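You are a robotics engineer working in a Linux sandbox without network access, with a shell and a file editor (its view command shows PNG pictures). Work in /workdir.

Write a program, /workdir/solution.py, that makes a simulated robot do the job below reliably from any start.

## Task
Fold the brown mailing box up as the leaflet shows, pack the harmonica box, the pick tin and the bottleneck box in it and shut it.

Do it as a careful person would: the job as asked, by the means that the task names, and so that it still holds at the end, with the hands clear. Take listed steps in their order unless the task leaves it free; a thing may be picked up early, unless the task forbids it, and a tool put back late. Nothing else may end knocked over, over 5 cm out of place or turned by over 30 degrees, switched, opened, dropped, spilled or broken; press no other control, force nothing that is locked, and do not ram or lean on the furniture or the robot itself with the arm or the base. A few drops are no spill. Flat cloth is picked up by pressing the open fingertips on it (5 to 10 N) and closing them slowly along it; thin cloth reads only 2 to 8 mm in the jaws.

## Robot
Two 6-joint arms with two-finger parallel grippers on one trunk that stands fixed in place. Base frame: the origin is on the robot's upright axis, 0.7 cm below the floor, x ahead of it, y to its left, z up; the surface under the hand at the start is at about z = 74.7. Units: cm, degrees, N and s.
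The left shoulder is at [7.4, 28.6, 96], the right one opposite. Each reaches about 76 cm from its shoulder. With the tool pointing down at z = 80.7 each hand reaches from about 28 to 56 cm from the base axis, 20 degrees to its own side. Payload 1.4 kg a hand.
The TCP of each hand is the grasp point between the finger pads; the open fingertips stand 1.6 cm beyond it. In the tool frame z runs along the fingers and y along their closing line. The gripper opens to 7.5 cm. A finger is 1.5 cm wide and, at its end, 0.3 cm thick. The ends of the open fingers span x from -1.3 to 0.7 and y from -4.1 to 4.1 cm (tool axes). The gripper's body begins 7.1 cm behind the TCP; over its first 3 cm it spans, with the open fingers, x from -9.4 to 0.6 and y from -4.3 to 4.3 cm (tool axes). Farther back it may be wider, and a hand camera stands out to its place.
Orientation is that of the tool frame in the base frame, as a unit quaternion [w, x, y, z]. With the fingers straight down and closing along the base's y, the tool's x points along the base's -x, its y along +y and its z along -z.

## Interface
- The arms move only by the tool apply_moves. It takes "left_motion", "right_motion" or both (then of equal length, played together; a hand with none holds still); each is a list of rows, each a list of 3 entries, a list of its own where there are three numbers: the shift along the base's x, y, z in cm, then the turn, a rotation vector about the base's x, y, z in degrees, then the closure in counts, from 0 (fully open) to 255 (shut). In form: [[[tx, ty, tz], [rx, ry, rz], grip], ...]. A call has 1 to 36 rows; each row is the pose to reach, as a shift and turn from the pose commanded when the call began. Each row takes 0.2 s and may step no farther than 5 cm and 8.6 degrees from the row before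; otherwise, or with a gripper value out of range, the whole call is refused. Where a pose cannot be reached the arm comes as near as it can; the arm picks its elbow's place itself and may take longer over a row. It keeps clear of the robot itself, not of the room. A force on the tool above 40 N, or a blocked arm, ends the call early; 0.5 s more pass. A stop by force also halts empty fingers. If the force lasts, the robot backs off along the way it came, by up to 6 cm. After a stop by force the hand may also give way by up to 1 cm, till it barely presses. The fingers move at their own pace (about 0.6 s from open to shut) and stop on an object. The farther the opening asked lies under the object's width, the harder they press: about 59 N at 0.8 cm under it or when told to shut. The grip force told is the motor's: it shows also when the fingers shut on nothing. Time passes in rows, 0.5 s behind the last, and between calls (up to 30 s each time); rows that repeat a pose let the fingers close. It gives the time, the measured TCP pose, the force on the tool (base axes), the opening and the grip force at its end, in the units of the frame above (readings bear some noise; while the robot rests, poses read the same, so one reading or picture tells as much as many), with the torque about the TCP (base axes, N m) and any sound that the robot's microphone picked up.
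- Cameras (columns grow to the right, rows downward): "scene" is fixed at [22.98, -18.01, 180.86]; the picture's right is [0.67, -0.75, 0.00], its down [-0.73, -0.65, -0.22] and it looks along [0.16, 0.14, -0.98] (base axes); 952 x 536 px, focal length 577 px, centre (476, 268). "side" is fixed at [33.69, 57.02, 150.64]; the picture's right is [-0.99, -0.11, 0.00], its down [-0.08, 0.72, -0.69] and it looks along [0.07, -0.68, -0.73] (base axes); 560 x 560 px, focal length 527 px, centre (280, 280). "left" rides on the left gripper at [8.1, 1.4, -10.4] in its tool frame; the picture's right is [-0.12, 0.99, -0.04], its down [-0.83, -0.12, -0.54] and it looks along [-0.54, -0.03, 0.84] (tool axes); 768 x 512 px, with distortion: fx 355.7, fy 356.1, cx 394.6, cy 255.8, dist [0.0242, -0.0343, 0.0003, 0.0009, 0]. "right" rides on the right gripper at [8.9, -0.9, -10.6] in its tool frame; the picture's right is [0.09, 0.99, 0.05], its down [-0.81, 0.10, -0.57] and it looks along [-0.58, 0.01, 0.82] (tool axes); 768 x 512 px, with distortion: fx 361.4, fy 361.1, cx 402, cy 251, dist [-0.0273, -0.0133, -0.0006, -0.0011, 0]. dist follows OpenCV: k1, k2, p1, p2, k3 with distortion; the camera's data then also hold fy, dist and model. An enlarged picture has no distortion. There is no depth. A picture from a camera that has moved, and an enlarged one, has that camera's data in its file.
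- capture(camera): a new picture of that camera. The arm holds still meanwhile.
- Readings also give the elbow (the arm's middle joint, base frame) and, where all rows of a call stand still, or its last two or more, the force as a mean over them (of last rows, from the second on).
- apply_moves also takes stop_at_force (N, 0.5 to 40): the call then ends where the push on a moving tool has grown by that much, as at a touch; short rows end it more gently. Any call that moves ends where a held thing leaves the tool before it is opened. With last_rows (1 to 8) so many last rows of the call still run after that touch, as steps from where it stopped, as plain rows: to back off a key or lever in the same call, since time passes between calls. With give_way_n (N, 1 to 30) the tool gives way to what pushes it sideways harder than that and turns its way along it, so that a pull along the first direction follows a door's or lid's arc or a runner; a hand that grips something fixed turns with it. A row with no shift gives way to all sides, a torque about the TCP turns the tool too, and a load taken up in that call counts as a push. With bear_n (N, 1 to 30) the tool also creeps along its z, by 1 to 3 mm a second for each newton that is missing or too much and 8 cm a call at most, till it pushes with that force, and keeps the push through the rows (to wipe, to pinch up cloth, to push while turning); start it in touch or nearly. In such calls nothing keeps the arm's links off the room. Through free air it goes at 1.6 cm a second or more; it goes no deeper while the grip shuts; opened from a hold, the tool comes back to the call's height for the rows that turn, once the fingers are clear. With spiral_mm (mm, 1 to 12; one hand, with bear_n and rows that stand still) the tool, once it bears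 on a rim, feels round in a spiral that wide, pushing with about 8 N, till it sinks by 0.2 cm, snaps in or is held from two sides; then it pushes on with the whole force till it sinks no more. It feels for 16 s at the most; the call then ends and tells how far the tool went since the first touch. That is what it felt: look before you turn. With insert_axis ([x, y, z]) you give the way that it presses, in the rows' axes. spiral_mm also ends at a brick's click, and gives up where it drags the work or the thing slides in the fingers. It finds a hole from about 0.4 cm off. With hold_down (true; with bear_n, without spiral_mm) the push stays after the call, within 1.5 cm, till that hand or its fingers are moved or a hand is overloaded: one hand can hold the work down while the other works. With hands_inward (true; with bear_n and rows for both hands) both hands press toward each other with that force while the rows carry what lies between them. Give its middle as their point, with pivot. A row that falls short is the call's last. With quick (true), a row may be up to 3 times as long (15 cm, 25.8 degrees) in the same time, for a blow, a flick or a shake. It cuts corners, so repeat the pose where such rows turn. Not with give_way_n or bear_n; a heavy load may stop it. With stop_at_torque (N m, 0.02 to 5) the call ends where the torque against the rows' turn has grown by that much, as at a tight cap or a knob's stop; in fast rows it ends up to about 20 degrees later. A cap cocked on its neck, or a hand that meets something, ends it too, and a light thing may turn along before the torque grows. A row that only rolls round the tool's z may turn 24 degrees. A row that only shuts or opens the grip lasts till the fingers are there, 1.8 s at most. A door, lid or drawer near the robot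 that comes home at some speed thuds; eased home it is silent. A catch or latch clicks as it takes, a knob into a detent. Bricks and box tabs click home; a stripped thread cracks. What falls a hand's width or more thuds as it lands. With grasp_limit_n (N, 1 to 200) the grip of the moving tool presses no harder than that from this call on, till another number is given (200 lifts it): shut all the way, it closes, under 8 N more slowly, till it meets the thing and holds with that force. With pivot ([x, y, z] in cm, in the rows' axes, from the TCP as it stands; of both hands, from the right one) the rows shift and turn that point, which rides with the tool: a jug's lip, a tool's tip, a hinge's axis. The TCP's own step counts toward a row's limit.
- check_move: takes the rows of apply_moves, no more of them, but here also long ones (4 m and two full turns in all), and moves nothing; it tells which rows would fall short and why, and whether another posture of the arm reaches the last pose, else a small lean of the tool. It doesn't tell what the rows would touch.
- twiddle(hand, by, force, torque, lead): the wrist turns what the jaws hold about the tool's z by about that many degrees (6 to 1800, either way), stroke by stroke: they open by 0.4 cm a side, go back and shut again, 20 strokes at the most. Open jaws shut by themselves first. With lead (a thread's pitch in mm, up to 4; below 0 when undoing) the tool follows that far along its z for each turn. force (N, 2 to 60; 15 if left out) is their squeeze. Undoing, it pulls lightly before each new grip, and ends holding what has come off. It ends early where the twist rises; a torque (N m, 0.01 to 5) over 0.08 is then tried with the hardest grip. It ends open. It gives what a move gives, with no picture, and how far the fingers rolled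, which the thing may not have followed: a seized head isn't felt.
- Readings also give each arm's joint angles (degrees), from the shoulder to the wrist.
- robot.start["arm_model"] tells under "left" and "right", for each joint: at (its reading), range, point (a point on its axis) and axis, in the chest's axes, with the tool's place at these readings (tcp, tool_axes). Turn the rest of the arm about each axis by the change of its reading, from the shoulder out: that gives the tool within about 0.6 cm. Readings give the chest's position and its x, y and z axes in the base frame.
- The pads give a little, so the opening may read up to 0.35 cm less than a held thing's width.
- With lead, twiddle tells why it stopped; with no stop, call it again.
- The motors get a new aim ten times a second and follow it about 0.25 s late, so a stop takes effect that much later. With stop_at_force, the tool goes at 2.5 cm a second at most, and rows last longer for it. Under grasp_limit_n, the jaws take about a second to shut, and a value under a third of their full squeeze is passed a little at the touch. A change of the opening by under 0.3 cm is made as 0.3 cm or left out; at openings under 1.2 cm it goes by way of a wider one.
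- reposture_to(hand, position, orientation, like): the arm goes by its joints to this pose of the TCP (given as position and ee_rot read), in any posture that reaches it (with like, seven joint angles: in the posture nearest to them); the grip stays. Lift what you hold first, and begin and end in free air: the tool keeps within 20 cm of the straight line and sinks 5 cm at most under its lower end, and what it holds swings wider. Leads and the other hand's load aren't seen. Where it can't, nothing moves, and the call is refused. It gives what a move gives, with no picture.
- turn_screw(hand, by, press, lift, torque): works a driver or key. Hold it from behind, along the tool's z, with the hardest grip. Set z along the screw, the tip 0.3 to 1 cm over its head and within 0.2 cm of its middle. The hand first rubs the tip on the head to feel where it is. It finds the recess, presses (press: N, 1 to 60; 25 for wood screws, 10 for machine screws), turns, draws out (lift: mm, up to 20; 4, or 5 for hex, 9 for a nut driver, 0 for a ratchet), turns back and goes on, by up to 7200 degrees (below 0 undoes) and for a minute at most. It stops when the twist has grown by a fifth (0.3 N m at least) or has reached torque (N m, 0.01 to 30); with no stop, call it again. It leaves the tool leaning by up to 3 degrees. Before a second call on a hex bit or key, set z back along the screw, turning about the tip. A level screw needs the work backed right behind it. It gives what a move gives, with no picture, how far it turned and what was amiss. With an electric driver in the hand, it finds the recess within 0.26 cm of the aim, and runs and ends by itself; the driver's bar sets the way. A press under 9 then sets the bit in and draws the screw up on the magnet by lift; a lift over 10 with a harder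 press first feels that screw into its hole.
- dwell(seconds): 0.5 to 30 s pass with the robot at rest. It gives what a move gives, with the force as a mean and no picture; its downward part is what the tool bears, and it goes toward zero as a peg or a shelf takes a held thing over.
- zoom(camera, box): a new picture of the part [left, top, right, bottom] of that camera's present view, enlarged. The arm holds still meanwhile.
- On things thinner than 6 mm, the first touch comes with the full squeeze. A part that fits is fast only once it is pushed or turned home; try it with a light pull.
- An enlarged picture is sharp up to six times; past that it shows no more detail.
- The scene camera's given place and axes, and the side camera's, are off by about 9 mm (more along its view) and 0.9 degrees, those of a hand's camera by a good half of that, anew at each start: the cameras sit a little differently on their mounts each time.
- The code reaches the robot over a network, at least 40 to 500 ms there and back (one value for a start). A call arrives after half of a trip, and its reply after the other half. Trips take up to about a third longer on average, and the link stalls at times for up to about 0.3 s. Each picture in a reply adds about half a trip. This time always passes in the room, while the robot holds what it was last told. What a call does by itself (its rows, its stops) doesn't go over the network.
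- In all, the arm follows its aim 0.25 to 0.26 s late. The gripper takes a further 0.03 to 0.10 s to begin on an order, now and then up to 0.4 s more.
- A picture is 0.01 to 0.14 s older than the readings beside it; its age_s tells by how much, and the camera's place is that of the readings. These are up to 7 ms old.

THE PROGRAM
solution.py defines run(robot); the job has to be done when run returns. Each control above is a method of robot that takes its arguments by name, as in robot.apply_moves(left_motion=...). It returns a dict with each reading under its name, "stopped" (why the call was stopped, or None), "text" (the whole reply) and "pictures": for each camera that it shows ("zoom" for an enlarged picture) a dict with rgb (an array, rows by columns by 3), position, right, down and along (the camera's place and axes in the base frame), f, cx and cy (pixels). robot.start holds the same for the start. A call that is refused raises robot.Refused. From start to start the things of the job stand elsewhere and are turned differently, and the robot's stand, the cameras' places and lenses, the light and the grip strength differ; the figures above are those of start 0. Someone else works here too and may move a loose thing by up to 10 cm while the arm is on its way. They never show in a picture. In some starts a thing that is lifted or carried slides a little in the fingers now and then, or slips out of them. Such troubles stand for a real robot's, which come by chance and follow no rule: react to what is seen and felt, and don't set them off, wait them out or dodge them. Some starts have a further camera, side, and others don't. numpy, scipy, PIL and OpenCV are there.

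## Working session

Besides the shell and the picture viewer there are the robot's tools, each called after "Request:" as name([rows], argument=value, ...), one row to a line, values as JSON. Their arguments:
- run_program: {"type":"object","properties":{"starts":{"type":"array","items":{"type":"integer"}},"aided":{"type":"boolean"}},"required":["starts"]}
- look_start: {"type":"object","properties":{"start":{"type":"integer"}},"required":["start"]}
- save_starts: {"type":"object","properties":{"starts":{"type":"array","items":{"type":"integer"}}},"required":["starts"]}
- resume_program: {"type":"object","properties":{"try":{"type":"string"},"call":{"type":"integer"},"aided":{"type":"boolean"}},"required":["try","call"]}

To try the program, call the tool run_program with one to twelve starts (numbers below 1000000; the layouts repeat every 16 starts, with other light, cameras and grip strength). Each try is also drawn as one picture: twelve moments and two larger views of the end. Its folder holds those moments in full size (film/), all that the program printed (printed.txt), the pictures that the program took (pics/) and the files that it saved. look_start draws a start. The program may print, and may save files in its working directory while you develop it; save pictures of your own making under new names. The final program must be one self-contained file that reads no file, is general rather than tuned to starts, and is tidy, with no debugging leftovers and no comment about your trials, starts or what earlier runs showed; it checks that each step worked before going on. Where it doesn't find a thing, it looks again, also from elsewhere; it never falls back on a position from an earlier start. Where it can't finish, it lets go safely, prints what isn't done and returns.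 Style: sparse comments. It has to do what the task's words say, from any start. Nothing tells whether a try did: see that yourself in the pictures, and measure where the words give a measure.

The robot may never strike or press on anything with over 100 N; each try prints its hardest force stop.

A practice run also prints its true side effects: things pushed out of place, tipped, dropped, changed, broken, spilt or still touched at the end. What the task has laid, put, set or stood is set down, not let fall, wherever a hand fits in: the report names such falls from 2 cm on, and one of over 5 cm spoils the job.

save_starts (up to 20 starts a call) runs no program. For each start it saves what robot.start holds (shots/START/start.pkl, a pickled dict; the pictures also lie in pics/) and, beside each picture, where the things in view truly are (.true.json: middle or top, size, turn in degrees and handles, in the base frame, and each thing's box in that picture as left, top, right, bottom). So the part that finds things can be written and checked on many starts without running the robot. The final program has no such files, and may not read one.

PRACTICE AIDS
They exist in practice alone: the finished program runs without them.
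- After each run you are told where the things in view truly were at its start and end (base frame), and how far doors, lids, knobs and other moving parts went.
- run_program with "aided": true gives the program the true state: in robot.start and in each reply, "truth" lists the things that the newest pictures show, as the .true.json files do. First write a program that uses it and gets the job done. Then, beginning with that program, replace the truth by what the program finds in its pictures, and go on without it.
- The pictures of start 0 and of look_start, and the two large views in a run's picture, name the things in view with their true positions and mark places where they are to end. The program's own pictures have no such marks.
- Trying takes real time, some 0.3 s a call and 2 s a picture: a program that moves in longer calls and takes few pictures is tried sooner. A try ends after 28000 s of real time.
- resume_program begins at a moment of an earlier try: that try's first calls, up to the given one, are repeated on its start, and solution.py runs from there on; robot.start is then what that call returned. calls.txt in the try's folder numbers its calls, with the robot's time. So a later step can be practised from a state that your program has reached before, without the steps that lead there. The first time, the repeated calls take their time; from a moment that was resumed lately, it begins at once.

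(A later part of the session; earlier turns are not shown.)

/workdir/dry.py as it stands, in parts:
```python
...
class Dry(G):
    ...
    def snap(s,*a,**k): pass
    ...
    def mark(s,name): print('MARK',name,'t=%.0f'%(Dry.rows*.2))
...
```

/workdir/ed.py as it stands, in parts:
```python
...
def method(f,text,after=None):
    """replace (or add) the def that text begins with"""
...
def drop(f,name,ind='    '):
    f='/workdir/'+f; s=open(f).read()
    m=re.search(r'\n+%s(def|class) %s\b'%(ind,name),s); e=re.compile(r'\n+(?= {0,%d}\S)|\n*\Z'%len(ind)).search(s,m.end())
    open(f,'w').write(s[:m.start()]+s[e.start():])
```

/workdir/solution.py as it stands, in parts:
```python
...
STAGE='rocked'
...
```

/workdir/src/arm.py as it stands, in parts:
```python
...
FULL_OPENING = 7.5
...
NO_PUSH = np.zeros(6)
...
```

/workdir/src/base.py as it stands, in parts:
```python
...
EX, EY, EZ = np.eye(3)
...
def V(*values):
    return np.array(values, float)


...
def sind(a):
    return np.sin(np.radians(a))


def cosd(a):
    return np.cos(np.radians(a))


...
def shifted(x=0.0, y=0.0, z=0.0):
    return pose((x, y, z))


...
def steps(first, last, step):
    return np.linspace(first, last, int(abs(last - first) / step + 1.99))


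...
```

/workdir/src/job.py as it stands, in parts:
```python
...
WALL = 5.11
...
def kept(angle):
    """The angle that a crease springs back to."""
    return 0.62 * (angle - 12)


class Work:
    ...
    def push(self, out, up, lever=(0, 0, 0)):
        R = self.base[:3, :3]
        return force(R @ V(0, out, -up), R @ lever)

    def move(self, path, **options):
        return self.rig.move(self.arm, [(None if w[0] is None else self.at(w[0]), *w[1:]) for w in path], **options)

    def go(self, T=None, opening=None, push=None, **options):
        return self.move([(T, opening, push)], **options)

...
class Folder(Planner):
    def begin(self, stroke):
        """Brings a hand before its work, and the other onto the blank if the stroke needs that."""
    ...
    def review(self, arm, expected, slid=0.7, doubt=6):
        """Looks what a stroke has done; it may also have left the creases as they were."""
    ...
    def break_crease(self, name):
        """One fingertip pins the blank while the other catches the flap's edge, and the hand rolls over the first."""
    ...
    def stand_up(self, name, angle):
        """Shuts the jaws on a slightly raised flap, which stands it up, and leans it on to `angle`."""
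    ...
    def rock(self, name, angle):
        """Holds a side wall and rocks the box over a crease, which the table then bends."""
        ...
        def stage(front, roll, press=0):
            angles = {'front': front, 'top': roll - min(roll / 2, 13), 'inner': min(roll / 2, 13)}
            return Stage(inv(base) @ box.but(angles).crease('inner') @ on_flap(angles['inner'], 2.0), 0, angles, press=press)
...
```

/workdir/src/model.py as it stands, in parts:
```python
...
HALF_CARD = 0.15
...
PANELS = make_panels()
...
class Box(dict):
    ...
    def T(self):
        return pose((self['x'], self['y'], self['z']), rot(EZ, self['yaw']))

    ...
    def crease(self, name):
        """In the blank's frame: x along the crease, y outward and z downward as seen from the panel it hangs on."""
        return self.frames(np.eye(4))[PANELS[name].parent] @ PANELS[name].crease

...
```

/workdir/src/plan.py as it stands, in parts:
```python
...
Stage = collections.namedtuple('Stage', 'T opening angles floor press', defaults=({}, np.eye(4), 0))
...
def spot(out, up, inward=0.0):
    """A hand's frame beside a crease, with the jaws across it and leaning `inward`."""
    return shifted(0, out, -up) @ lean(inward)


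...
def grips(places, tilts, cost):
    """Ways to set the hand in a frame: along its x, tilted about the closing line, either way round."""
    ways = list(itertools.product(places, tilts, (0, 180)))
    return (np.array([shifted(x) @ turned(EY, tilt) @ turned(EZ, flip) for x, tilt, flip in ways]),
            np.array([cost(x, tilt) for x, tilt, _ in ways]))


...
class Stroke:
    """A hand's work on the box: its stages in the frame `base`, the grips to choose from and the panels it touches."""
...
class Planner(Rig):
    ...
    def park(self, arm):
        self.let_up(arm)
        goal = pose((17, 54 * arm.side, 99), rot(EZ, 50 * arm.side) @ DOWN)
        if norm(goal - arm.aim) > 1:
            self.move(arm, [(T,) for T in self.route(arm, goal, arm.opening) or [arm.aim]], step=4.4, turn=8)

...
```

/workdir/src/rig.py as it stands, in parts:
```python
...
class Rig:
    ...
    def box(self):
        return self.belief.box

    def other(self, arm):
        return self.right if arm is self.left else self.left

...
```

```bash
cd /workdir && cat src/view.py src/belief.py src/devrig.py exp/common.py exp/e14.py exp/e15.py mk.py lg mv.py
```

```text
# ---------------------------------------------------------------- pictures

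class View:
    """A picture with its camera. `shift` (turn in degrees about `pivot`, then cm) corrects the camera's place."""

    def __init__(self, pic):
        self.rgb = np.asarray(pic['rgb'])
        self.h, self.w = self.rgb.shape[:2]
        u, _, vt = np.linalg.svd(np.column_stack([pic['right'], pic['down'], pic['along']]))
        self.R0, self.p0 = u @ vt, V(*pic['position'])
        self.f = V(pic['f'], pic.get('fy') or pic['f'])
        self.c = V(pic['cx'], pic['cy']) - 0.5
        self.dist = np.zeros(5) if pic.get('dist') is None else V(*pic['dist'])
        self.pivot = self.p0
        self.free = np.ones((self.h, self.w), np.uint8)
        self.place(np.zeros(6))
        log = np.log(cv2.GaussianBlur(self.rgb.astype(np.float32), (0, 0), 0.7) + 12)
        self.tones = log @ np.float32([[1 / 3, 1.4, 0.5], [1 / 3, -1.4, 0.5], [1 / 3, 0, -1.0]])

    def place(self, shift):
        self.shift = shift
        turn = from_rotvec(shift[:3])
        self.R, self.p = turn @ self.R0, self.pivot + turn @ (self.p0 - self.pivot) + shift[3:]

    def project(self, P):
        d = (np.asarray(P, float) - self.p) @ self.R
        z = np.maximum(d[..., 2], 0.05)
        x, y = d[..., 0] / z, d[..., 1] / z
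        k1, k2, p1, p2, k3 = self.dist
        r = np.minimum(x * x + y * y, 1.1 * ((self.c / self.f) ** 2).sum())
        s = 1 + r * (k1 + r * (k2 + r * k3))
        xc, yc = np.clip(x, -2, 2), np.clip(y, -2, 2)
        return self.c + self.f * np.stack([x * s + 2 * p1 * xc * yc + p2 * (r + 2 * xc * xc),
                                           y * s + 2 * p2 * xc * yc + p1 * (r + 2 * yc * yc)], -1)

    def rays(self, uv):
        xy = cv2.undistortPoints(((np.reshape(uv, (-1, 1, 2)) - self.c) / self.f), np.eye(3), self.dist)[:, 0]
        d = np.column_stack([xy, np.ones(len(xy))]) @ self.R.T
        return d / np.linalg.norm(d, axis=1)[:, None]

    def on_level(self, uv, z):
        d = self.rays(uv)
        return self.p + d * ((z - self.p[2]) / d[:, 2:])

    def sample(self, image, uv):
        uv = uv.astype(np.float32)
        return cv2.remap(image, uv[..., 0], uv[..., 1], cv2.INTER_LINEAR, borderMode=cv2.BORDER_REPLICATE)

    def hide(self, points, margin=0.0):
        depth = (points - self.p) @ self.R[:, 2]
        if depth.max() > 1.5:
            hull = cv2.convexHull(np.clip(self.project(points[depth > 1]), -5000, 5000).astype(np.int32))
            cv2.fillConvexPoly(self.free, hull, 0)
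            cv2.polylines(self.free, [hull], True, 0, int(min(2 * margin * self.f[0] / depth.max() + 3, 400)))

    def shows(self, uv):
        u, v = np.rint(np.clip(uv[..., 0], 0, self.w - 1)).astype(int), np.rint(np.clip(uv[..., 1], 0, self.h - 1)).astype(int)
        return (u > 2) & (u < self.w - 3) & (v > 2) & (v < self.h - 3) & (self.free[v, u] > 0)


class EdgeLines:
    """For each border sample of the box in a view: the picture's edges near it, and how it moves with the unknowns."""

    def __init__(self, view, box, basis, width):
        k, P, along, out, face = box.edges(view.p)
        uv = view.project(P)
        D = np.stack([view.project(P + 0.01 * e) - uv for e in np.eye(3)], -1) / 0.01
        t = np.einsum('nij,nj->ni', D, along)
        scale = view.f[0] / np.maximum((P - view.p) @ view.R[:, 2], 1)
        keep = view.shows(uv) & (np.linalg.norm(t, axis=1) > 0.2 * scale) & ((P - view.p) @ view.R[:, 2] > 2)
        k, P, out, face, uv, D, t, scale = (a[keep] for a in (k, P, out, face, uv, D, t, scale))
        self.k, self.uv = k, uv
        self.weight = np.minimum(np.linalg.norm(t, axis=1) / scale, 1) * np.where(EDGE_CREASE[k] > 0, 0.4, 1.0)
        t = t / np.linalg.norm(t, axis=1)[:, None]
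        n = t[:, ::-1] * [1, -1]
        n = n * np.where(np.einsum('ni,nij,nj->n', n, D, out) < 0, -1, 1)[:, None]
        self.n = n
        g = np.einsum('ni,nij->nj', n, D)
        self.J = np.hstack([np.einsum('nj,njk->nk', g, box.jacobian(k, P)),
                            -np.radians(np.cross(P - view.pivot - view.shift[3:], g)), -g]) @ basis
        self.sigma = np.hypot(0.6, scale * np.where(EDGE_CREASE[k] > 0, 0.09, 0.04))
        self.spread = np.linalg.norm(self.J, axis=1) * width
        self.at, self.strength = np.zeros((len(k), 6)), np.zeros((len(k), 6))
        if not len(k):
            return
        reach = int(np.clip(np.max(2.5 * self.spread + 3 * self.sigma), 8, 90))
        steps = np.arange(-reach - 3, reach + 4)
        grid = uv[:, None] + steps[None, :, None] * n[:, None]
        side = (np.clip(0.12 * scale, 1, 2.5)[:, None] * t)[:, None]
        profile = sum(view.sample(view.tones, grid + j * side) for j in range(-2, 3)) / 5
        step = (profile[:, 4:] + profile[:, 3:-1] - profile[:, 1:-3] - profile[:, :-4]) / 2
        size = np.linalg.norm(step, axis=2)
        cut_shows = (EDGE_CREASE[k] == 0) & (-2 * HALF_CARD * (g * face).sum(1) > 1.0)
        size[cut_shows[:, None] & (step[:, :, 0] > 0)] *= 0.15
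        a, b, c = size[:, :-2], size[:, 1:-1], size[:, 2:]
        peak = (b >= a) & (b > c) & view.shows(grid[:, 3:-3])
        floor = 0.03 + 2 * np.percentile(size, 35, axis=1)[:, None]
        strength = np.where(peak, b ** 3 / (b ** 3 + floor ** 3), 0)
        at = steps[3:-3] + np.clip(0.5 * (a - c) / np.minimum(a - 2 * b + c, -1e-6), -0.5, 0.5)
        rank = strength * np.exp(-0.5 * (at / (2 * self.spread + 4 * self.sigma)[:, None]) ** 2)
        best = np.argsort(-rank, 1)[:, :6]
        self.at, self.strength = np.take_along_axis(at, best, 1), np.take_along_axis(strength, best, 1)


CLUTTER = 0.12


def settle(lines, x, x0, blurs):
    """Robust least squares on edge candidates, from blurred to sharp; unknowns are in units of their doubt."""
    J, at, strength, sigma, weight = lines.J, lines.at, lines.strength, lines.sigma, lines.weight
    for blur in blurs:
        s = np.hypot(sigma, blur)
        r = at - (J @ x)[:, None]
        like = strength * np.exp(-0.5 * (r / s[:, None]) ** 2)
        share = like / (like.sum(1) + CLUTTER)[:, None] * (0.35 * weight / s ** 2)[:, None]
        H = (J * share.sum(1)[:, None]).T @ J + np.eye(len(x))
        x = x + np.linalg.solve(H, J.T @ (share * r).sum(1) - (x - x0))
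    like = (strength * np.exp(-0.5 * ((at - (J @ x)[:, None]) / s[:, None]) ** 2)).max(1)
    return x, H, like, 0.35 * weight @ np.log(1 + like / CLUTTER) - 0.5 * (x - x0) @ (x - x0)


class Fit:
    """Fits the box and the camera's shift to a view's edges; they are `mean` + `basis` @ x, with x of spread 1."""

    def __init__(self, view, mean, basis, start=None, tries=12):
        rng = np.random.default_rng(0)
        self.x = np.zeros(basis.shape[1]) if start is None else start
        stages = [(1.0, tries), (0.5, tries // 2), (0.2, tries // 4), (0.05, 1), (0.0, 1)]
        for width, starts in stages[0 if start is None else 2:]:
            self.put(view, mean + basis @ self.x)
            lines = EdgeLines(view, self.box, basis, width)
            blurs = [lines.spread * b for b in (0.7, 0.5, 0.35, 0.35, 0.25, 0.18, 0.12, 0.08, 0.05, 0.05)]
            runs = [settle(lines, rng.normal(size=len(self.x)) * width * 0.8 * (j > 1), -self.x,
                           blurs[(0, 5, 2)[min(j, 2)]:]) for j in range(max(starts, 1))]
            step, self.H, like, self.score = max(runs, key=lambda r: r[3])
            self.x = self.x + step
        self.put(view, mean + basis @ self.x)
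        cut, panel = lines.weight * (EDGE_CREASE[lines.k] == 0), EDGE_PANEL[lines.k]
        self.support = float(cut @ like / (cut.sum() + 1e-6))
        self.seen = dict(zip(NAMES, np.bincount(panel, cut, len(NAMES))))
        self.found = dict(zip(NAMES, np.bincount(panel, cut * like, len(NAMES))))

    def put(self, view, values):
        self.box = Box(zip(KEYS, values))
        view.place(values[len(KEYS):])


class Belief:
    """A Kalman estimate of the box, of both arms' errors and of where the cameras truly sit."""

    def __init__(self):
        mount, stand = np.r_[[0.4] * 3, [0.4] * 3], np.r_[[1.0] * 3, [0.9] * 3]
        parts = {'box': (0, np.full(len(KEYS), 0.1)), 'left arm': (ARM_ERROR, ARM_DOUBT), 'right arm': (ARM_ERROR, ARM_DOUBT),
                 'left': (0, mount), 'right': (0, mount), 'scene': (0, stand), 'side': (0, stand)}
        ends = np.cumsum([len(doubt) for _, doubt in parts.values()])
        self.part = {name: slice(end - len(parts[name][1]), end) for name, end in zip(parts, ends)}
        self.x = np.concatenate([mean + 0 * doubt for mean, doubt in parts.values()])
        self.C = np.diag(np.concatenate([doubt for _, doubt in parts.values()]) ** 2)

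    @property
    def box(self):
        return Box(zip(KEYS, self.x))

    def doubt(self, key):
        return np.sqrt(self.C.diagonal()[KEYS.index(key)])

    def expect(self, key, value, doubt):
        i = KEYS.index(key)
        self.C[i, :] = self.C[:, i] = 0
        self.x[i], self.C[i, i] = value, doubt ** 2

    def loosen(self, keys, doubt):
        for i in map(KEYS.index, keys):
            self.C[i, i] += doubt ** 2

    def measure(self, A, values, noise):
        gain = self.C @ A.T @ np.linalg.inv(A @ self.C @ A.T + noise ** 2 * np.eye(len(A)))
        self.x += gain @ (values - A @ self.x)
        self.C -= gain @ A @ self.C

    def prior(self, view):
        """Mean and basis of the box and the view's shift, and how the whole estimate follows them."""
        M = np.vstack([np.eye(len(self.x))[self.part['box']], view.terms])
        cov = M @ self.C @ M.T
        cov[-6:, -6:] += view.scatter
        basis = np.linalg.cholesky(cov + 1e-8 * np.eye(len(cov)))
        return M @ self.x, basis, np.linalg.solve(basis, M @ self.C).T

    def absorb(self, view, guesses=(), least=0.35):
        """Takes in a view of the box; `guesses` are other states to start the search from."""
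        mean, basis, follow = self.prior(view)
        fits = [Fit(view, mean, basis)]
        for guess in guesses:
            rows = [KEYS.index(k) for k in guess]
            start = np.linalg.lstsq(basis[rows], V(*guess.values()) - mean[rows], rcond=None)[0]
            fits.append(Fit(view, mean, basis, start))
        fit = max(fits, key=lambda f: f.score)
        fit.good = fit.support > least and sum(fit.found.values()) > 15
        if fit.good:
            self.x += follow @ fit.x
            self.C -= follow @ (np.eye(len(mean)) - np.linalg.inv(fit.H)) @ follow.T
        view.place((mean + basis @ fit.x * fit.good)[len(KEYS):])
        return fit


import pickle, time, base64, zlib
np.set_printoptions(suppress=True, precision=2, linewidth=220)
TR={'left side':'side-','right side':'side+','left front ear':'front ear-','right front ear':'front ear+','left back ear':'back ear-','right back ear':'back ear+','front wall':'front','wall top':'top','inner wall':'inner','back wall':'back','lid':'lid','left lid wing':'wing-','right lid wing':'wing+','lid flap':'flap'}
AB={'side-':'S-','side+':'S+','front ear-':'FE-','front ear+':'FE+','back ear-':'BE-','back ear+':'BE+','front':'F','top':'T','inner':'I','back':'B','lid':'L','wing-':'W-','wing+':'W+','flap':'FL'}
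def truebox(T):
    b=T['base']; B=Box(x=b['centre'][0],y=b['centre'][1],z=(b['centre'][2]+sum(b['foot_top_z']))/3-0.15,yaw=b['yaw'])
    for k,v in TR.items():
        if k in T: B[v]=T[k]['now']
    return B
def draw(view,box,col=(0,255,0),im=None,r=20):
    if im is None: im=view.rgb[:,:,::-1].copy()
    k,P,*_=box.edges(view.p); UV=view.project(P)
    for kk,uv,ok in zip(k,UV,view.shows(UV)):
        if ok: cv2.circle(im,(int(uv[0]*16),int(uv[1]*16)),r,col if not EDGE_CREASE[kk] else (255,128,0),-1,cv2.LINE_AA,4)
    return im
SAVED=SYNC=None
class Dev:
    verbose=False
    def __init__(self, robot):
        self.truth={}; self.n=0; self.shots=[]; self.t=0; self.tag=''; self.fresh=set()
        if SAVED is None:
            super().__init__(robot)
        else:
            d=pickle.loads(zlib.decompress(base64.b64decode(SAVED)))
            def make(cls,v):
                o=cls.__new__(cls); o.__dict__.update(v); return o
            self.robot=robot; self.belief=make(Belief,d.pop('belief'))
            self.left,self.right=self.arms=[make(Arm,a) for a in d.pop('arms')]
            self.fixed={k:make(View,v) for k,v in d.pop('fixed').items()}
            self.__dict__.update(d)
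            for a in self.arms:
                a.__dict__.setdefault('astray',True); a.error=self.belief.x[self.belief.part[a.name+' arm']]
        if SYNC:
            self.n=SYNC[0]
            for a in self.arms:
                a.read(robot.start)
                if a.side in SYNC[1]: a.sent,a.wanted,a.wanted_opening,a.push=[np.array(v) for v in SYNC[1][a.side]]; a.wanted_opening=float(a.wanted_opening)
        self.take(robot.start)
    def mark(self,name):
        self.call('dwell',seconds=0.5)
        d={k:v for k,v in self.__dict__.items() if k not in('robot','left','right','shots','last_view','reply')}
        d['belief']=self.belief.__dict__; d['arms']=[a.__dict__ for a in self.arms]
        d['fixed']={k:{a:b for a,b in v.__dict__.items() if a not in('rgb','tones','free')} for k,v in self.fixed.items()}
        open('mark_%s.txt'%name,'w').write(base64.b64encode(zlib.compress(pickle.dumps(d))).decode())
        self.log('MARK',name,self.n)
    def log(self,*a):
        with open('log.txt','a') as f: print(*a,file=f)
    def take(self,r):
        self.t=r.get('t',self.t); self.reply=r; self.fresh=set()
        for t in r.get('truth') or []:
            k=t['name'].replace('brown mailing box','').strip() or 'base'; self.truth[k]=t; self.fresh.add(TR.get(k,k))
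    def call(self,control,**kw):
        self.n+=1
        r=super().call(control,**kw); self.take(r)
        if control not in('zoom','capture','check_move'):
            extra=[l for l in r['text'].split('\n') if not re.match(r'(None|stops so|t:|left_|right_|chest|left joints|right joints)',l)]
            if extra: self.log('   !! [%d]'%self.n,re.sub(r'\(the readings.*|out of reach, app.*?can:','',' / '.join(extra)))
        return r
    def play(self,arm,rows,options):
        ok=super().play(arm,rows,options); r=self.reply
        with open('moves.pkl','ab') as f: pickle.dump(dict(n=self.n,ok=ok,side=arm.side,sent=arm.sent,rows=rows,read=arm.reading,F=r[arm.name+'_contact_force'],Fm=arm.force,M=r[arm.name+'_moment'],tag=self.tag,w=arm.opening),f)
        if self.verbose: self.state('')
        return ok
    def keep(self,view,cam,box=None):
        name='v%04d'%self.n
        cv2.imwrite(name+'.jpg',view.rgb[:,:,::-1] if box is None else draw(view,box),[1,85])
        self.shots.append(dict(n=self.n,cam=cam,tag=self.tag))
        pickle.dump(self.shots,open('shots.pkl','wb'))
    def look(self,camera,*a,**kw):
        before=(self.belief.x.copy(),self.belief.C.astype(np.float64))
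        fit=super().look(camera,*a,**kw)
        v=self.last_view
        self.keep(v,camera,self.box)
        d={a:b for a,b in v.__dict__.items() if a not in('rgb','tones','free')}
        pickle.dump(dict(view=d,rgb=cv2.imencode('.jpg',v.rgb,[1,97,cv2.IMWRITE_JPEG_SAMPLING_FACTOR,0x111111])[1],free=cv2.imencode('.png',v.free)[1],before=before,truth=self.truth,fresh=self.fresh,a=a,kw=kw,cam=camera,tag=self.tag),open('f%04d.pkl'%self.n,'wb'))
        if fit.support<0.5 or not fit.good: self.log('   [%d] %s %.2f%s'%(self.n,camera,fit.support,'' if fit.good else ' BAD'))
        return fit
    def snap(self,tag=None,cam='scene',size=36,at=(0,0,3)):
        if tag is not None: self.tag=tag
        v=self.view(cam,*((self.box.at(*at),size) if cam in('scene','side') else ()))
        self.keep(v,cam); self.state('snap')
    def state(self,note=''):
        b=self.box; s=''
        if 'base' in self.truth:
            T=truebox(self.truth); tl=self.truth['base']['tilt']
            s='box %.1f %.1f %.0f%s (%+.1f %+.1f %+.1f %+.0f) '%(T['x'],T['y'],T['yaw'],' TILT%d'%tl if tl else '',b['x']-T['x'],b['y']-T['y'],b['z']-T['z'],wrap(b['yaw']-T['yaw']))
            s+=' '.join('%s=%.0f%s%s'%(AB[k],T[k],'' if k in self.fresh else '?','(%.0f)'%b[k] if abs(b[k]-T[k])>3 and note[1:5]==' sup' else '') for k in AB if (abs(T[k])>0.6 or abs(b[k])>3) and (note or abs(T[k]-self.__dict__.get('was',T)[k])>0.5)); self.was=dict(T)
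        else:
            s='est %.1f %.1f %.2f %.0f '%(b['x'],b['y'],b['z'],b['yaw'])+' '.join('%s=%.0f'%(AB[k],b[k]) for k in AB if abs(b[k])>2)
        f=lambda v,d:'['+' '.join('%.*f'%(d,x) for x in v)+']'
        self.log('[%d] %s %s:'%(self.n,self.tag,note),s,*['| %s%s F%s w%.1f'%(a.name[0].upper(),f((inv(b.T)@a.pose)[:3,3],1),f(a.force@b.T[:3,:3],0),a.opening) for a in self.arms if norm(a.tip-b.at(0,7,0))<30 and not (a.push==HOLD).all()])
    def adopt(self,keys=None,doubt=1.0):
        T=truebox(self.truth)
        for k in keys or [k for k in NAMES[1:] if k in self.fresh]: self.belief.expect(k,T[k],doubt)
class G(Dev,Folder):
    def clear_of_things(self,balls): return 9+0*balls[0][...,0,0]
    def choose(self,stroke,box):
        t=time.time(); r=super().choose(stroke,box)
        r[0]<0.6 and self.log('  choose %.2f'%r[0],r[1] and '%s x%.0f t%.0f'%(r[1].name,r[2][0,3],atand(r[2][0,2],r[2][2,2])),'' if r[3] is None else (r[3][:2,3],r[3][:3,2]),'%.1fs'%(time.time()-t))
        return r
    def review(self,*a,**k):
        v=self.verbose; self.verbose=False
        super().review(*a,**k); self.verbose=v; self.state('R sup')
        T=truebox(self.truth); b=self.box
        bad=[k for k in KEYS if (k in self.fresh or k in STATE) and abs(wrap(T[k]-b[k]))>(1 if k in 'xyz' else 5)]
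        if bad: self.log('  ADOPT',bad); self.adopt(bad,0.3)
    def regain(self,arm):
        if arm.astray:
            m=between(arm.sent,arm.reading); t=self.t; super().regain(arm)
    def travel(self,*a,**k):
        v=self.verbose; self.verbose=False
        super().travel(*a,**k); self.verbose=v
    def home_in(self,*a,**k):
        v=self.verbose; self.verbose=False
        super().home_in(*a,**k); self.verbose=v
def rework(g,arm,name):
    base=g.box.crease(name)
    st=Stroke(base,[Stage(spot(0,2),1)],grips(np.arange(-7,7.1,0.5),range(-40,41,5),lambda x,t:0),[name])
    A=inv(g.box.T@base)@arm.aim
    return Work(g,st,arm,min(st.grips,key=lambda G:norm(between(G,A)[:3])+abs(G[0,3]-A[0,3])))
def boot(g):
    T=truebox(g.truth); L,R=g.arms
    for k,d in (('x',.05),('y',.05),('z',.05),('yaw',.5)): g.belief.expect(k,T[k],d)
    b=g.box; c=b.at(0,3,0)
    for a in (R,L):
        g.park(g.other(a))
        head=unit((c-V(6,30*a.side,0))*[1,1,0])
        for i,(t,yaw,h) in enumerate(((0.3,0,12),(0.3,60,9),(0.7,-50,6))):
            P=pose(c+EZ*h,frame(head*t-EZ,rot(EZ,yaw)@-head))
            while Posture(a.side,P).margin()<6: P=pose(-head)@P
            g.travel(a,P,7.5 if i==0 else 0); g.tag='cal'
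            if i<2: g.sight_fingers(a) or g.log('no fingers')
            g.look(a.name)
    for cam in g.fixed: g.look(cam,centre=c,size=56)
    g.mark('boot')
def run(robot):
    g=G(robot)
    if STAGE is None: boot(g)
    try: job(g)
    except Exception as e:
        import traceback; g.log("TROUBLE",repr(e),traceback.format_exc().split("\n")[-5:-2])
def raise_flap(g,n,angle):
    g.tag='break'
    for _ in range(2):
        if g.box[n]<7: g.break_crease(n)
    if g.box[n]<7: return
    g.tag='stand'
    g.verbose=True
    if g.box[n]<38: g.stand_up(n,125 if angle else 110)
    if angle: g.tag='over'; g.overbend(n,angle)
    g.verbose=False
def job(g):
    home=lambda: pose((38,5,g.box['z']),rot(EZ,178))
    order=[None,'boot','sides','ears','rocked','rolled']; at=order.index(STAGE)
    if at<2:
      raise_flap(g,'side+',0); g.tag='carry'; g.carry(home())
      raise_flap(g,'side+',157); raise_flap(g,'side-',157)
      g.mark('sides'); return
    if at<3:
      for n in ('front ear+','front ear-','back ear+','back ear-'):
        g.tag=n; g.fold_ear(n,135)
      g.mark('ears')
    if at<4:
      g.tag='rock'; g.rock('front',55); g.mark('rocked')
    g.verbose=True
    g.tag='raise'; g.raise_front(); g.mark('raised')
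    g.tag='roll'; g.roll_front(); g.mark('rolled')
def job(g):
    g.verbose=True; g.tag='lock'; w=rework(g,g.left,'front')
    w.go(spot(-1.7,0.7),4,w.push(0,-2))
    w.go(spot(-0.5,0.6),0,rest=6,grasp_limit_n=40)
    w.go(None,3,NO_PUSH); w.go(spot(-0.4,8)); w.go(None,0)
    g.snap('z','scene',14,(3,-8,2))
    w.go(spot(-0.5,5.5),step=1)
    for n in (8,16,24,32):
        w.go(None,None,w.push(0,-n),rest=2); g.log([l for l in g.reply['text'].split('\n') if not re.match('left_|right_|chest',l)])
    g.snap('z','scene',14,(3,-8,2))
    w.go(spot(-0.5,8),None,NO_PUSH); g.snap('z','scene',14,(3,-8,2))
    g.adopt(NAMES[1:]); g.mark('locked')
import sys,glob,os,re,py_compile
args=sys.argv[1:]; mark=None
if '-m' in args:
    i=args.index('-m'); mark=args[i+1]; del args[i:i+2]
parts=['base','model','arm','view','belief','rig']+[p for p in ('plan','find','job') if os.path.exists(f'/workdir/src/{p}.py')]+['devrig']
s=''.join(open(f'/workdir/src/{p}.py').read() for p in parts)
if mark:
    run,name,*call=mark.split(':'); d=glob.glob(f'/workdir/runs/{run}*')[0]
    s+='SAVED=%r\nSTAGE=%r\n'%(open(f'{d}/mark_{name}.txt').read(),name)
    if call:
        import pickle
        f=open(d+'/moves.pkl','rb'); last={}
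        try:
            while True:
                m=pickle.load(f)
                if m['n']<=int(call[0]): last[m['side']]=[m['sent'].tolist(),m['rows'][-1][0].tolist(),float(m['rows'][-1][1]),m['rows'][-1][2].tolist()]
        except EOFError: pass
        s+='SYNC=%r\n'%((int(call[0]),last),)
    print(d,re.search(r'MARK %s (\d+)'%name,open(d+'/log.txt').read()).group(0))
else: s+='STAGE=None\n'
for a in args: s+=open(a).read() if os.path.exists(a) else a+'\n'
open('/workdir/solution.py','w').write(s); py_compile.compile('/workdir/solution.py',doraise=True)
#!/bin/bash
cd /workdir; if [ -n "$1" ]; then d=$(ls -d runs/$1* | head -1); else d=$(ls -dt runs/* | head -1); fi; echo $d; sed -E '/ sup/! s/box [-0-9. ]*(TILT[0-9]*)? \([^)]*\)/\1/; / sup/ s/\|.*//' $d/log.txt
from dev import *
run=lastrun() if len(sys.argv)<4 else glob.glob('runs/'+sys.argv[3]+'*')[0]
f=open(run+'/moves.pkl','rb'); M=[]
while True:
    try: M.append(pickle.load(f))
    except EOFError: break
for m in M:
    if int(sys.argv[1])<=m['n']<=int(sys.argv[2]):
        W=m['rows'][-1][0]; q=Posture(m['side'],m['read']).q
        print(m['n'],m['tag'],len(m['rows']),'w%.2f/%.1f'%(m['w'],m['rows'][-1][1]),m['read'][:3,3],'miss',(m['read']-W)[:3,3],np.round(rotvec((m['read']@inv(W))[:3,:3]),1),'F',np.round(m['Fm']),'q',np.round(q))
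```

```bash
cd /workdir && cat dry.py tools.py ed.py dev.py py; ls runs | tail -30
```

```text
"""Kinematic dry run of solution.py's job() on a layout: no pictures, strokes do what is expected."""
import sys,os,pickle,json,glob,types
os.makedirs('/workdir/tmp/dry',exist_ok=True); os.chdir('/workdir/tmp/dry')
exec(compile(open('/workdir/solution.py').read(),'/workdir/solution.py','exec'))
class Fake:
    Refused=Exception
    def __init__(s,k):
        s.start=pickle.load(open(f'/workdir/shots/{k}/start.pkl','rb'))
        s.start['truth']=[t for f in glob.glob(f'/workdir/shots/{k}/**/*.true.json',recursive=True) for t in json.load(open(f))['things']]
class Dry(G):
    rows=0
    def log(s,*a): print(*a)
    def call(s,*a,**k): return {'text':'','stopped':None}
    def play(s,arm,rows,options):
        prev=arm.sent
        for T,_,push in rows:
            P=Posture(arm.side,T).pushing(push); d=between(prev@pose(-TIP),P@pose(-TIP)); prev=P; Dry.rows+=1
            if norm(d[3:])>5 or norm(d[:3])>8.6: print('  LONG ROW',s.tag,d)
            if arm.ease(P)<-0.3: print('  TIGHT',s.tag,'%.2f'%arm.ease(P),Posture(arm.side,P).q.round()); break
        arm.wanted,arm.wanted_opening,arm.push=rows[-1]; arm.reading=arm.wanted; arm.sent=Posture(arm.side,arm.wanted).pushing(arm.push); arm.opening=max(arm.wanted_opening,0.3); Dry.rows+=4
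        return True
    def look(s,*a,**k): return types.SimpleNamespace(good=True)
    def snap(s,*a,**k): pass
    def state(s,*a): pass
    def mark(s,name): print('MARK',name,'t=%.0f'%(Dry.rows*.2))
    def sight_fingers(s,a): return True
    def adopt(s,*a,**k): pass
    def review(s,arm,expected,*a,**k):
        for n,v in expected.items(): s.belief.expect(n,v,1)
for k in sys.argv[1:]:
    print('==',k); g=Dry(Fake(int(k)))
    if STAGE is None: boot(g)
    try: job(g)
    except Trouble as e: print('TROUBLE',g.tag,e)
import numpy as np, cv2, json, glob, pickle, sys, os
def lastrun(k=1): return sorted(glob.glob('/workdir/runs/*'),key=lambda f:(int(os.path.basename(f).split('_')[0]),os.path.getmtime(f)))[-k]
def load(f):
    c=json.load(open(f[:-4]+'.json')); c={k:(np.array(v) if isinstance(v,list) else v) for k,v in c.items()}
    c['rgb']=cv2.imread(f)[:,:,::-1].copy(); return c
_c={}
def pic(run,n):
    if run not in _c:
        fs=sorted([f for f in glob.glob(f'{run}/pics/*.png') if not os.path.basename(f).startswith('000_')],key=lambda f:int(os.path.basename(f).split('_')[0]))
        S=pickle.load(open(run+'/shots.pkl','rb')); _c[run]=dict(zip([s['n'] for s in S],fs[-len(S):]))
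    return load(_c[run][n])
def proj(c,P):
    d=np.asarray(P,float)-c['position']; z=d@c['along']; x=d@c['right']/z; y=d@c['down']/z
    if 'dist' in c:
        k1,k2,p1,p2,k3=c['dist']; r=x*x+y*y; s=1+k1*r+k2*r*r+k3*r**3
        x,y=x*s+2*p1*x*y+p2*(r+2*x*x),y*s+p1*(r+2*y*y)+2*p2*x*y
    return np.stack([c['cx']+c['f']*x,c['cy']+c.get('fy',c['f'])*y],-1)
def sheet(ims,cols,h,out,labels=None):
    T=[]
    for i,im in enumerate(ims):
        im=cv2.resize(im,(int(im.shape[1]*h/im.shape[0]),h),interpolation=cv2.INTER_AREA)
        if labels: 
            cv2.putText(im,labels[i],(3,16),0,0.55,(0,0,0),3); cv2.putText(im,labels[i],(3,16),0,0.55,(255,255,255),1)
        T.append(im)
    rows=[np.hstack(T[i:i+cols]) for i in range(0,len(T),cols)]
    W=max(r.shape[1] for r in rows)
    cv2.imwrite(out,np.vstack([np.pad(r,((0,2),(0,W-r.shape[1]),(0,0))) for r in rows]))
if __name__=='__main__':
    import argparse
    a=argparse.ArgumentParser(); a.add_argument('-r',default=None); a.add_argument('-t',default=''); a.add_argument('-c',type=int,default=4); a.add_argument('-H',type=int,default=330); a.add_argument('-n',default=None); a.add_argument('-g',type=float,default=1.0)
    a=a.parse_args(); run=lastrun() if a.r is None else (lastrun(int(a.r)) if a.r.isdigit() and len(a.r)<3 else glob.glob(f'/workdir/runs/{a.r}*')[0])
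    import re
    S=pickle.load(open(run+'/shots.pkl','rb')); ims=[];lab=[]
    for s in S:
        if not re.search(a.t,s['tag']): continue
        if a.n and not eval(a.n,{'n':s['n']}): continue
        im=cv2.imread(run+'/v%04d.jpg'%s['n'])
        if s['cam']=='scene' and not s['tag'].startswith('full'): im=im[:,178:774]
        if a.g!=1: im=(255*(im/255.)**a.g).astype(np.uint8)
        ims.append(im.copy()); lab.append(f"{s['n']} {s['tag']}")
    sheet(ims,a.c,a.H,'/workdir/tmp/v.png',lab); print(run,len(ims))
import re
def sub(f,a,b):
    f='/workdir/'+f; s=open(f).read(); assert s.count(a)==1,(f,a,s.count(a)); open(f,'w').write(s.replace(a,b))
def method(f,text,after=None):
    """replace (or add) the def that text begins with"""
    f='/workdir/'+f; s=open(f).read(); text=text.strip('\n')+'\n'
    ind,name=re.match(r'( *)((?:def|class) \w+)\b',text).groups()
    def span(name):
        m=re.search(r'^%s%s\b'%(ind,name),s,re.M)
        if not m: return None
        e=re.compile(r'\n+(?= {0,%d}\S)|\n*\Z'%len(ind)).search(s,m.end())
        return m.start(),e.start()+1
    sp=span(name)
    if sp: s=s[:sp[0]]+text+s[sp[1]:]
    else:
        k=span('(?:def|class) '+after)[1] if after else len(s)
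        s=s[:k]+('\n' if ind else '\n\n')+text+s[k:]
    open(f,'w').write(s)
def drop(f,name,ind='    '):
    f='/workdir/'+f; s=open(f).read()
    m=re.search(r'\n+%s(def|class) %s\b'%(ind,name),s); e=re.compile(r'\n+(?= {0,%d}\S)|\n*\Z'%len(ind)).search(s,m.end())
    open(f,'w').write(s[:m.start()]+s[e.start():])
import sys,os; sys.path.insert(0,'/workdir')
from tools import *
for f in ['base','model','arm','view','belief','rig','plan','find','job','devrig']:
    if os.path.exists(f'/workdir/src/{f}.py'): exec(compile(open(f'/workdir/src/{f}.py').read(),f'/workdir/src/{f}.py','exec'))
#!/bin/bash
cd /workdir; OMP_NUM_THREADS=1 OPENBLAS_NUM_THREADS=1 PYTHONPATH=/workdir:$PYTHONPATH python3 "$@"
025_start14
026_start14
027_start14
028_start10
029_start10
030_start10
031_start10
032_start13
033_start13
033_start4
034_start7
035_start7
036_start7
037_start7
038_start7
039_start7
040_start7
041_start7
042_start7
043_start7
044_start7
045_start7
046_start7
047_start7
048_start7
049_start7
050_start7
051_start7
052_start7
053_start7
```

View /workdir/start0/pics/000_scene.png

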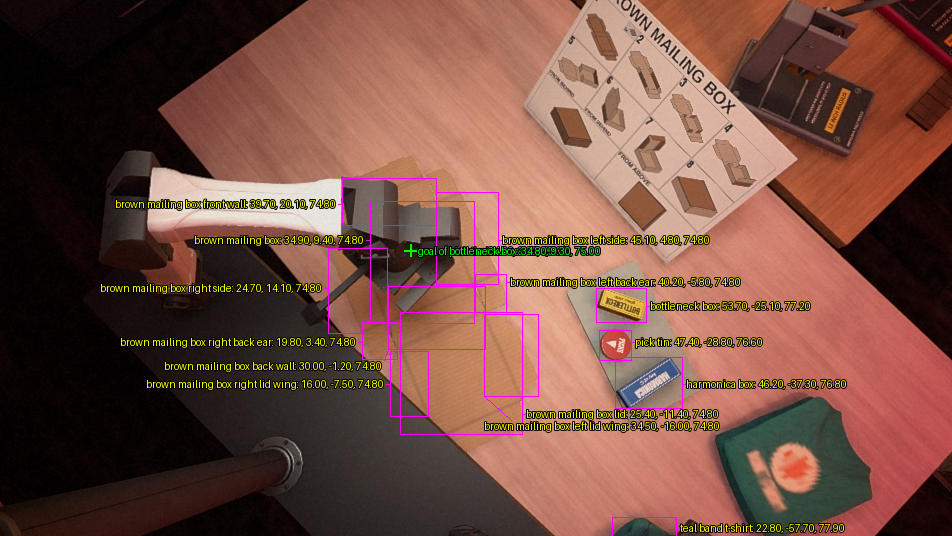

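```bash
cd /workdir && cat > tmp/p.py <<'E'
from ed import *
drop('src/job.py','overbend')
method('src/job.py','''
    def flatten(self, name):
        """One fingertip pins the blank while the other shuts, draws a raised flap over and presses it down."""
        def bending(a):
            tilt = min((a - start) * 0.8, 34)
            width = (pin * cosd(tilt) + reach * cosd(a - tilt) + HALF_CARD if a < 90 + tilt
                     else (pin * sind(a) + HALF_CARD * (1 + cosd(a))) / sind(a - tilt))
            return Stage(spot(-pin, HALF_CARD, tilt) @ shifted(y=width / 2), width, {name: a}, press=24)

        def pressing(stage):
            return stage.T, stage.opening, work.push(-3, -stage.press, -stage.T[:3, 1] * stage.opening / 2)
        start, reach = self.box[name], PANELS[name].reach
        pin = min(7.2 - reach * cosd(start), reach + 0.9)
        down = Stage(spot(reach * cosd(start) + 0.9, HALF_CARD) @ shifted(y=-3.75), FULL_OPENING)
        work = self.begin(Stroke(self.box.crease(name), [down] + [bending(a) for a in steps(start, 145, 40)],
                                 grips(range(-4, 5, 2), range(-20, 21, 10), lambda x, t: abs(x) / 50 + abs(t) / 60), [name], 6))
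        work.move([(shifted(z=-0.5) @ down.T,), (spot(3.75 - pin, 0.6),)], step=1.5)
        work.move([pressing(bending(a)) for a in steps(start, 145, 8)], step=1, grasp_limit_n=30)
        width = bending(145).opening
        work.go(spot(width / 2 - pin - 0.3, 0.5), None, work.push(0, -12, EY * width / 2), turn=6, rest=2)
        work.move([(None, None, NO_PUSH), (spot(-3, 4.5),), (spot(-1, 5.5),)], step=1.5)
        self.review(work.arm, {name: kept(175)})
''',after='wall_stage')
E
./py tmp/p.py; cat > exp/e16.py <<'E'
def job(g):
    for n in ('wing-','wing+','flap'):
        g.tag=n
        for _ in range(2):
            if g.box[n]<7: g.break_crease(n)
        if g.box[n]<7: continue
        if g.box[n]<38: g.stand_up(n,125)
        g.verbose=True
        if g.box[n]>38: g.flatten(n)
        g.verbose=False
    g.mark('wings')
E
python3 mk.py -m 050:locked exp/common.py exp/e16.py && ./py dry.py 7; ./lg 050 | tail -4
```

```text
/workdir/runs/050_start7 MARK locked 272
== 7
MARK wings t=133
[269] z snap:  S-=88? S+=89 FE-=90 FE+=90 BE-=77? BE+=77? F=90 T=82 I=97 W-=1 W+=1 | L[1.6 -8.9 5.2] F[-0 1 28] w0.0
[270] z :   | L[1.6 -8.7 7.8] F[1 -0 -3] w0.0
[271] z snap:  S-=88? S+=89 FE-=90 FE+=90 BE-=77? BE+=77? F=90 T=82 I=97 W-=1 W+=1 | L[1.6 -8.7 7.8] F[1 -0 -3] w0.0
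MARK locked 272
```

Request:
resume_program(try="050_start7", call=272, aided=true)

```text
start 7: the program ran to its end; ended at 827 s after 107 calls; force stops 0; side effects: none; picture: runs/054_start7/film.png
truly, at the start (base frame, cm): brown mailing box middle [36.7, 19.4, 73.7], turned 170.0 degrees; harmonica box middle [66.9, 11.5, 75.8], turned 157.0 degrees; brown mailing box inside top [36.7, 19.2, 73.9], turned 170.0 degrees; pick tin middle [66.4, 4.9, 75.6], turned 166.0 degrees; bottleneck box middle [61.2, -2.2, 76.0], turned 83.0 degrees; teal band t-shirt middle [32.4, -41.2, 76.7], its own corners (two of the hem, then the upper outer ends) [[24.5, -41.4, 73.7], [31.7, -40.8, 73.7], [37.0, -51.3, 73.7], [27.2, -33.4, 73.7]], the middle of its top edge [40.7, -43.8, 74.1], 20% lying open; brown mailing box right side middle [25.6, 21.2, 73.7], turned to 0.0 degrees (shut 90.0, open 0.0); brown mailing box front wall middle [38.7, 30.9, 73.7], turned to -0.0 degrees (shut 90.0, open 0.0); brown mailing box right front ear middle [27.6, 32.8, 73.7], turned to -0.0 degrees (shut 90.0, open 0.0); brown mailing box wall top middle [39.1, 33.8, 73.7], turned to -0.0 degrees (shut 90.0, open 0.0); brown mailing box inner wall middle [39.6, 36.6, 73.7], turned to 0.0 degrees (shut 90.0, open 0.0); brown mailing box back wall middle [34.7, 7.8, 73.7], turned to -0.0 degrees (shut 90.0, open 0.0); brown mailing box right back ear middle [23.7, 9.7, 73.7], turned to 0.0 degrees (shut 90.0, open 0.0); brown mailing box left side middle [47.8, 17.5, 73.7], turned to 0.0 degrees (shut 90.0, open 0.0); brown mailing box left front ear middle [49.7, 29.1, 73.7], turned to -0.0 degrees (shut 90.0, open 0.0); brown mailing box left back ear middle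 [45.8, 6.0, 73.7], turned to 0.0 degrees (shut 90.0, open 0.0)
truly, at the end (base frame, cm): brown mailing box middle [38.6, 7.0, 73.7], turned 176.0 degrees; harmonica box middle [66.9, 11.5, 75.8], turned 157.0 degrees; brown mailing box inside top [38.6, 6.8, 73.9], turned 176.0 degrees; pick tin middle [66.4, 4.9, 75.6], turned 166.0 degrees; bottleneck box middle [61.2, -2.2, 76.0], turned 83.0 degrees; brown mailing box lid flap middle [36.6, -24.4, 75.8], turned to 93.3 degrees (shut 90.0, open 0.0); brown mailing box right lid wing middle [29.0, -15.7, 75.7], turned to 92.7 degrees (shut 90.0, open 0.0); brown mailing box lid middle [37.1, -15.9, 73.7], turned to -0.0 degrees (shut 90.0, open 0.0); brown mailing box left lid wing middle [45.1, -16.7, 75.7], turned to 93.6 degrees (shut 90.0, open 0.0); teal band t-shirt middle [32.4, -41.2, 76.7], its own corners (two of the hem, then the upper outer ends) [[24.5, -41.4, 73.7], [31.7, -40.8, 73.7], [37.0, -51.3, 73.7], [27.2, -33.4, 73.7]], the middle of its top edge [40.7, -43.8, 74.1], 20% lying open; brown mailing box back wall middle [37.8, -4.7, 73.7], turned to -0.0 degrees (shut 90.0, open 0.0); brown mailing box right back ear middle [32.1, -2.0, 76.3], turned to 77.5 degrees (shut 90.0, open 0.0); brown mailing box left back ear middle [43.9, -2.8, 76.3], turned to 77.0 degrees (shut 90.0, open 0.0); brown mailing box right side middle [29.9, 7.6, 76.3], turned to 89.1 degrees (shut 90.0, open 0.0); brown mailing box left side middle [47.3, 6.4, 76.3], turned to 88.8 degrees (shut 90.0, open 0.0); folded teal t-shirt middle [58.1, -47.5, 74.5]
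truly, parts that move: brown mailing box right side turns from 90 (shut) to 0 (open) degrees: 0 at the start, 0 to 90 on the way, 89.1 at the end; brown mailing box front wall turns from 90 (shut) to 0 (open) degrees: -0 at the start, -0 to 90 on the way, 89.5 at the end; brown mailing box right front ear turns from 90 (shut) to 0 (open) degrees: -0 at the start, -0 to 89.6 on the way, 89.6 at the end; brown mailing box wall top turns from 90 (shut) to 0 (open) degrees: -0 at the start, -0 to 96.9 on the way, 82.5 at the end; brown mailing box inner wall turns from 90 (shut) to 0 (open) degrees: 0 at the start, 0 to 108.1 on the way, 96.6 at the end; brown mailing box back wall turns from 90 (shut) to 0 (open) degrees: -0 at the start, -0.4 to -0 on the way, -0 at the end; brown mailing box right back ear turns from 90 (shut) to 0 (open) degrees: 0 at the start, 0 to 77.7 on the way, 77.5 at the end; brown mailing box left side turns from 90 (shut) to 0 (open) degrees: 0 at the start, 0 to 90 on the way, 88.8 at the end
```

```bash
cd /workdir && ./lg
```

```text
runs/054_start7
[275] wing- :   | R[-10.1 24.3 2.0] F[1 0 0] w6.5
[278] wing- :   | R[-9.5 24.8 -0.4] F[1 0 23] w6.5
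[279] wing- :   | R[-9.8 24.7 -0.4] F[-1 -0 20] w5.5
[280] wing- :  W-=17 | R[-8.8 24.9 0.9] F[-7 -2 16] w3.4
[281] wing- :   | R[-10.0 24.8 2.4] F[-1 1 -2] w7.5
[282] wing- :   | R[-8.4 25.0 2.9] F[-2 0 -2] w7.5
[285] wing- R sup: box 37.9 5.0 177 (-0.2 +0.1 +0.0 -1) S-=89 S+=89 FE-=90? FE+=90? BE-=77 BE+=77 F=90? T=82? I=97? W-=17 W+=1 
[289] wing- :   | R[-9.5 26.7 -0.2] F[6 1 8] w4.1
[290] wing- :  W-=85 | R[-7.7 26.6 2.7] F[-3 1 16] w0.2
[291] wing- :  W-=87 | R[-7.5 26.5 2.8] F[-2 -0 6] w0.2
[292] wing- :  W-=124 | R[-6.4 26.3 2.4] F[-1 0 4] w0.2
[293] wing- :  W-=90 | R[-8.2 26.3 2.8] F[5 1 2] w0.2
[294] wing- :  W-=66 | R[-8.5 26.5 2.3] F[2 0 0] w3.9
[295] wing- :   | R[-8.6 26.4 2.5] F[2 -1 -1] w3.9
[296] wing- :   | R[-8.7 26.3 5.9] F[0 -1 -2] w3.9
[299] wing- R sup: box 38.0 5.4 176 (-0.2 +0.0 +0.0 +0) S-=89 S+=89? FE-=90? FE+=90? BE-=77 BE+=77 F=90? T=82? I=97? W-=66 W+=1 
[303] wing- :   | R[-6.9 24.4 0.9] F[-0 -1 0] w7.5
[304] wing- :  W-=146 | R[-3.9 24.3 0.7] F[-5 -1 22] w3.1
[305] wing- :  W-=172 | R[-4.1 24.6 0.3] F[2 1 9] w3.2
[306] wing- :  W-=94 | R[-7.3 24.5 5.9] F[2 1 0] w3.2
[309] wing- R sup: box 37.6 5.5 174 (-0.2 +0.0 +0.0 -0) S-=89 S+=89 FE-=90? FE+=90? BE-=77 BE+=77 F=90? T=82? I=97? W-=94 W+=1 
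  choose 0.14 right x-4 t7  0.0s
[319] wing+ R sup: box 37.5 5.5 174 (-0.2 +0.0 +0.0 -0) S-=89 S+=89 FE-=90? FE+=90 BE-=77 BE+=78 F=90? T=82? I=97? W-=94 W+=17 
  choose 0.41 right x-4 t10  0.0s
[333] wing+ R sup: box 37.9 4.9 175 (-0.2 +0.0 +0.0 -1) S-=89 S+=89 FE-=90? FE+=90 BE-=77 BE+=78 F=90? T=82? I=97? W-=94 W+=65(60) 
[336] wing+ :   | R[7.0 22.6 0.8] F[4 2 2] w7.5
[337] wing+ :  W+=140 | R[4.7 22.6 1.0] F[6 0 23] w3.0
[338] wing+ :  W+=172 | R[4.9 22.4 0.3] F[-2 -2 9] w3.1
[339] wing+ :  W+=93 | R[7.3 22.2 5.4] F[-2 -1 -2] w3.1
[342] wing+ R sup: box 38.2 4.9 177 (-0.2 +0.0 +0.0 -1) S-=89 S+=89 FE-=90? FE+=90 BE-=77 BE+=78 F=90? T=82? I=97? W-=94 W+=93(88) 
[353] flap R sup: box 38.3 5.5 176 (-0.2 -0.0 +0.0 -0) S-=89? S+=89 FE-=90? FE+=90? BE-=77 BE+=78 F=90? T=82? I=97? W-=94 W+=93(88) FL=19 
  ADOPT ['wing+']
[367] flap R sup: box 38.4 6.0 177 (-0.2 +0.0 +0.0 -1) S-=89? S+=89 FE-=90? FE+=90? BE-=77 BE+=78 F=90? T=82? I=97? W-=94 W+=93 FL=65 
[372] flap :   | R[4.0 30.1 0.9] F[1 1 1] w7.5
[373] flap :  FL=141 | R[4.3 27.9 1.0] F[1 5 24] w3.1
[374] flap :  FL=172 | R[4.2 28.3 0.3] F[-3 -1 9] w3.2
[375] flap :  FL=93 | R[3.8 30.6 5.5] F[-0 -1 2] w3.2
[378] flap R sup: box 38.6 7.0 176 (-0.2 +0.0 +0.0 -0) S-=89 S+=89 FE-=90? FE+=90? BE-=77 BE+=78 F=90? T=82? I=97? W-=94 W+=93 FL=93 
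MARK wings 379
```

```bash
cd /workdir && cat > exp/e17.py <<'E'
LID=17.29
def closing(a):
    back=min(a-10,90)
    tilt,bite=min(a/2-55,0),np.interp(a,[40,100,145],[2,5,4])
    along=max(a,104+tilt)
    out,up=WALL*V(cosd(back),sind(back))+LID*V(cosd(a),sind(a))-bite*V(cosd(along),sind(along))+V(0.4*sind(a),-0.15*cosd(a))
    return Stage(spot(out,up,tilt),0,dict(back=back,lid=a-back))
def job(g):
    if STAGE=='wings':
        g.tag='rock'; g.rock('back',55); g.mark('rocked')
    g.tag='close'
    a0=g.box['back']+g.box['lid']
    start=Stage(shifted(y=1.5)@closing(a0).T,0)
    w=g.begin(Stroke(g.box.crease('back'),[start]+[closing(a) for a in steps(a0+15,135,20)],grips((-2,0,2),range(-40,41,10),lambda x,t:abs(x)/20+abs(t)/100),['lid','flap'],1,True))
    g.verbose=True
    w.go(start.T)
    for lo,hi in ((a0,60),(60,90),(90,110),(110,125),(125,130),(130,135),(135,142)):
        w.move([(closing(a).T,) for a in steps(lo,hi,5)[1:]],step=2)
    g.snap('c','side' if 'side' in g.fixed else 'scene',30,(0,3,5))
    g.mark('half')
    g.park(g.other(w.arm))
    for lo,hi in ((142,155),(155,163),(163,168),(168,174),(174,180)):
        w.move([(closing(a).T,) for a in steps(lo,hi,5)[1:]],step=2)
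    g.snap('c','side' if 'side' in g.fixed else 'scene',30,(0,3,5))
    g.mark('down')
E
python3 mk.py -m 054:wings exp/common.py exp/e17.py && ./py dry.py 7
```

```text
/workdir/runs/054_start7 MARK wings 379
== 7
  choose 0.50 right x5 t9  0.0s
  choose 0.00 None  0.0s
  choose 0.50 right x5 t9  0.0s
MARK rocked t=16
  choose 0.00 None  0.2s
TROUBLE close no hand reaches
```

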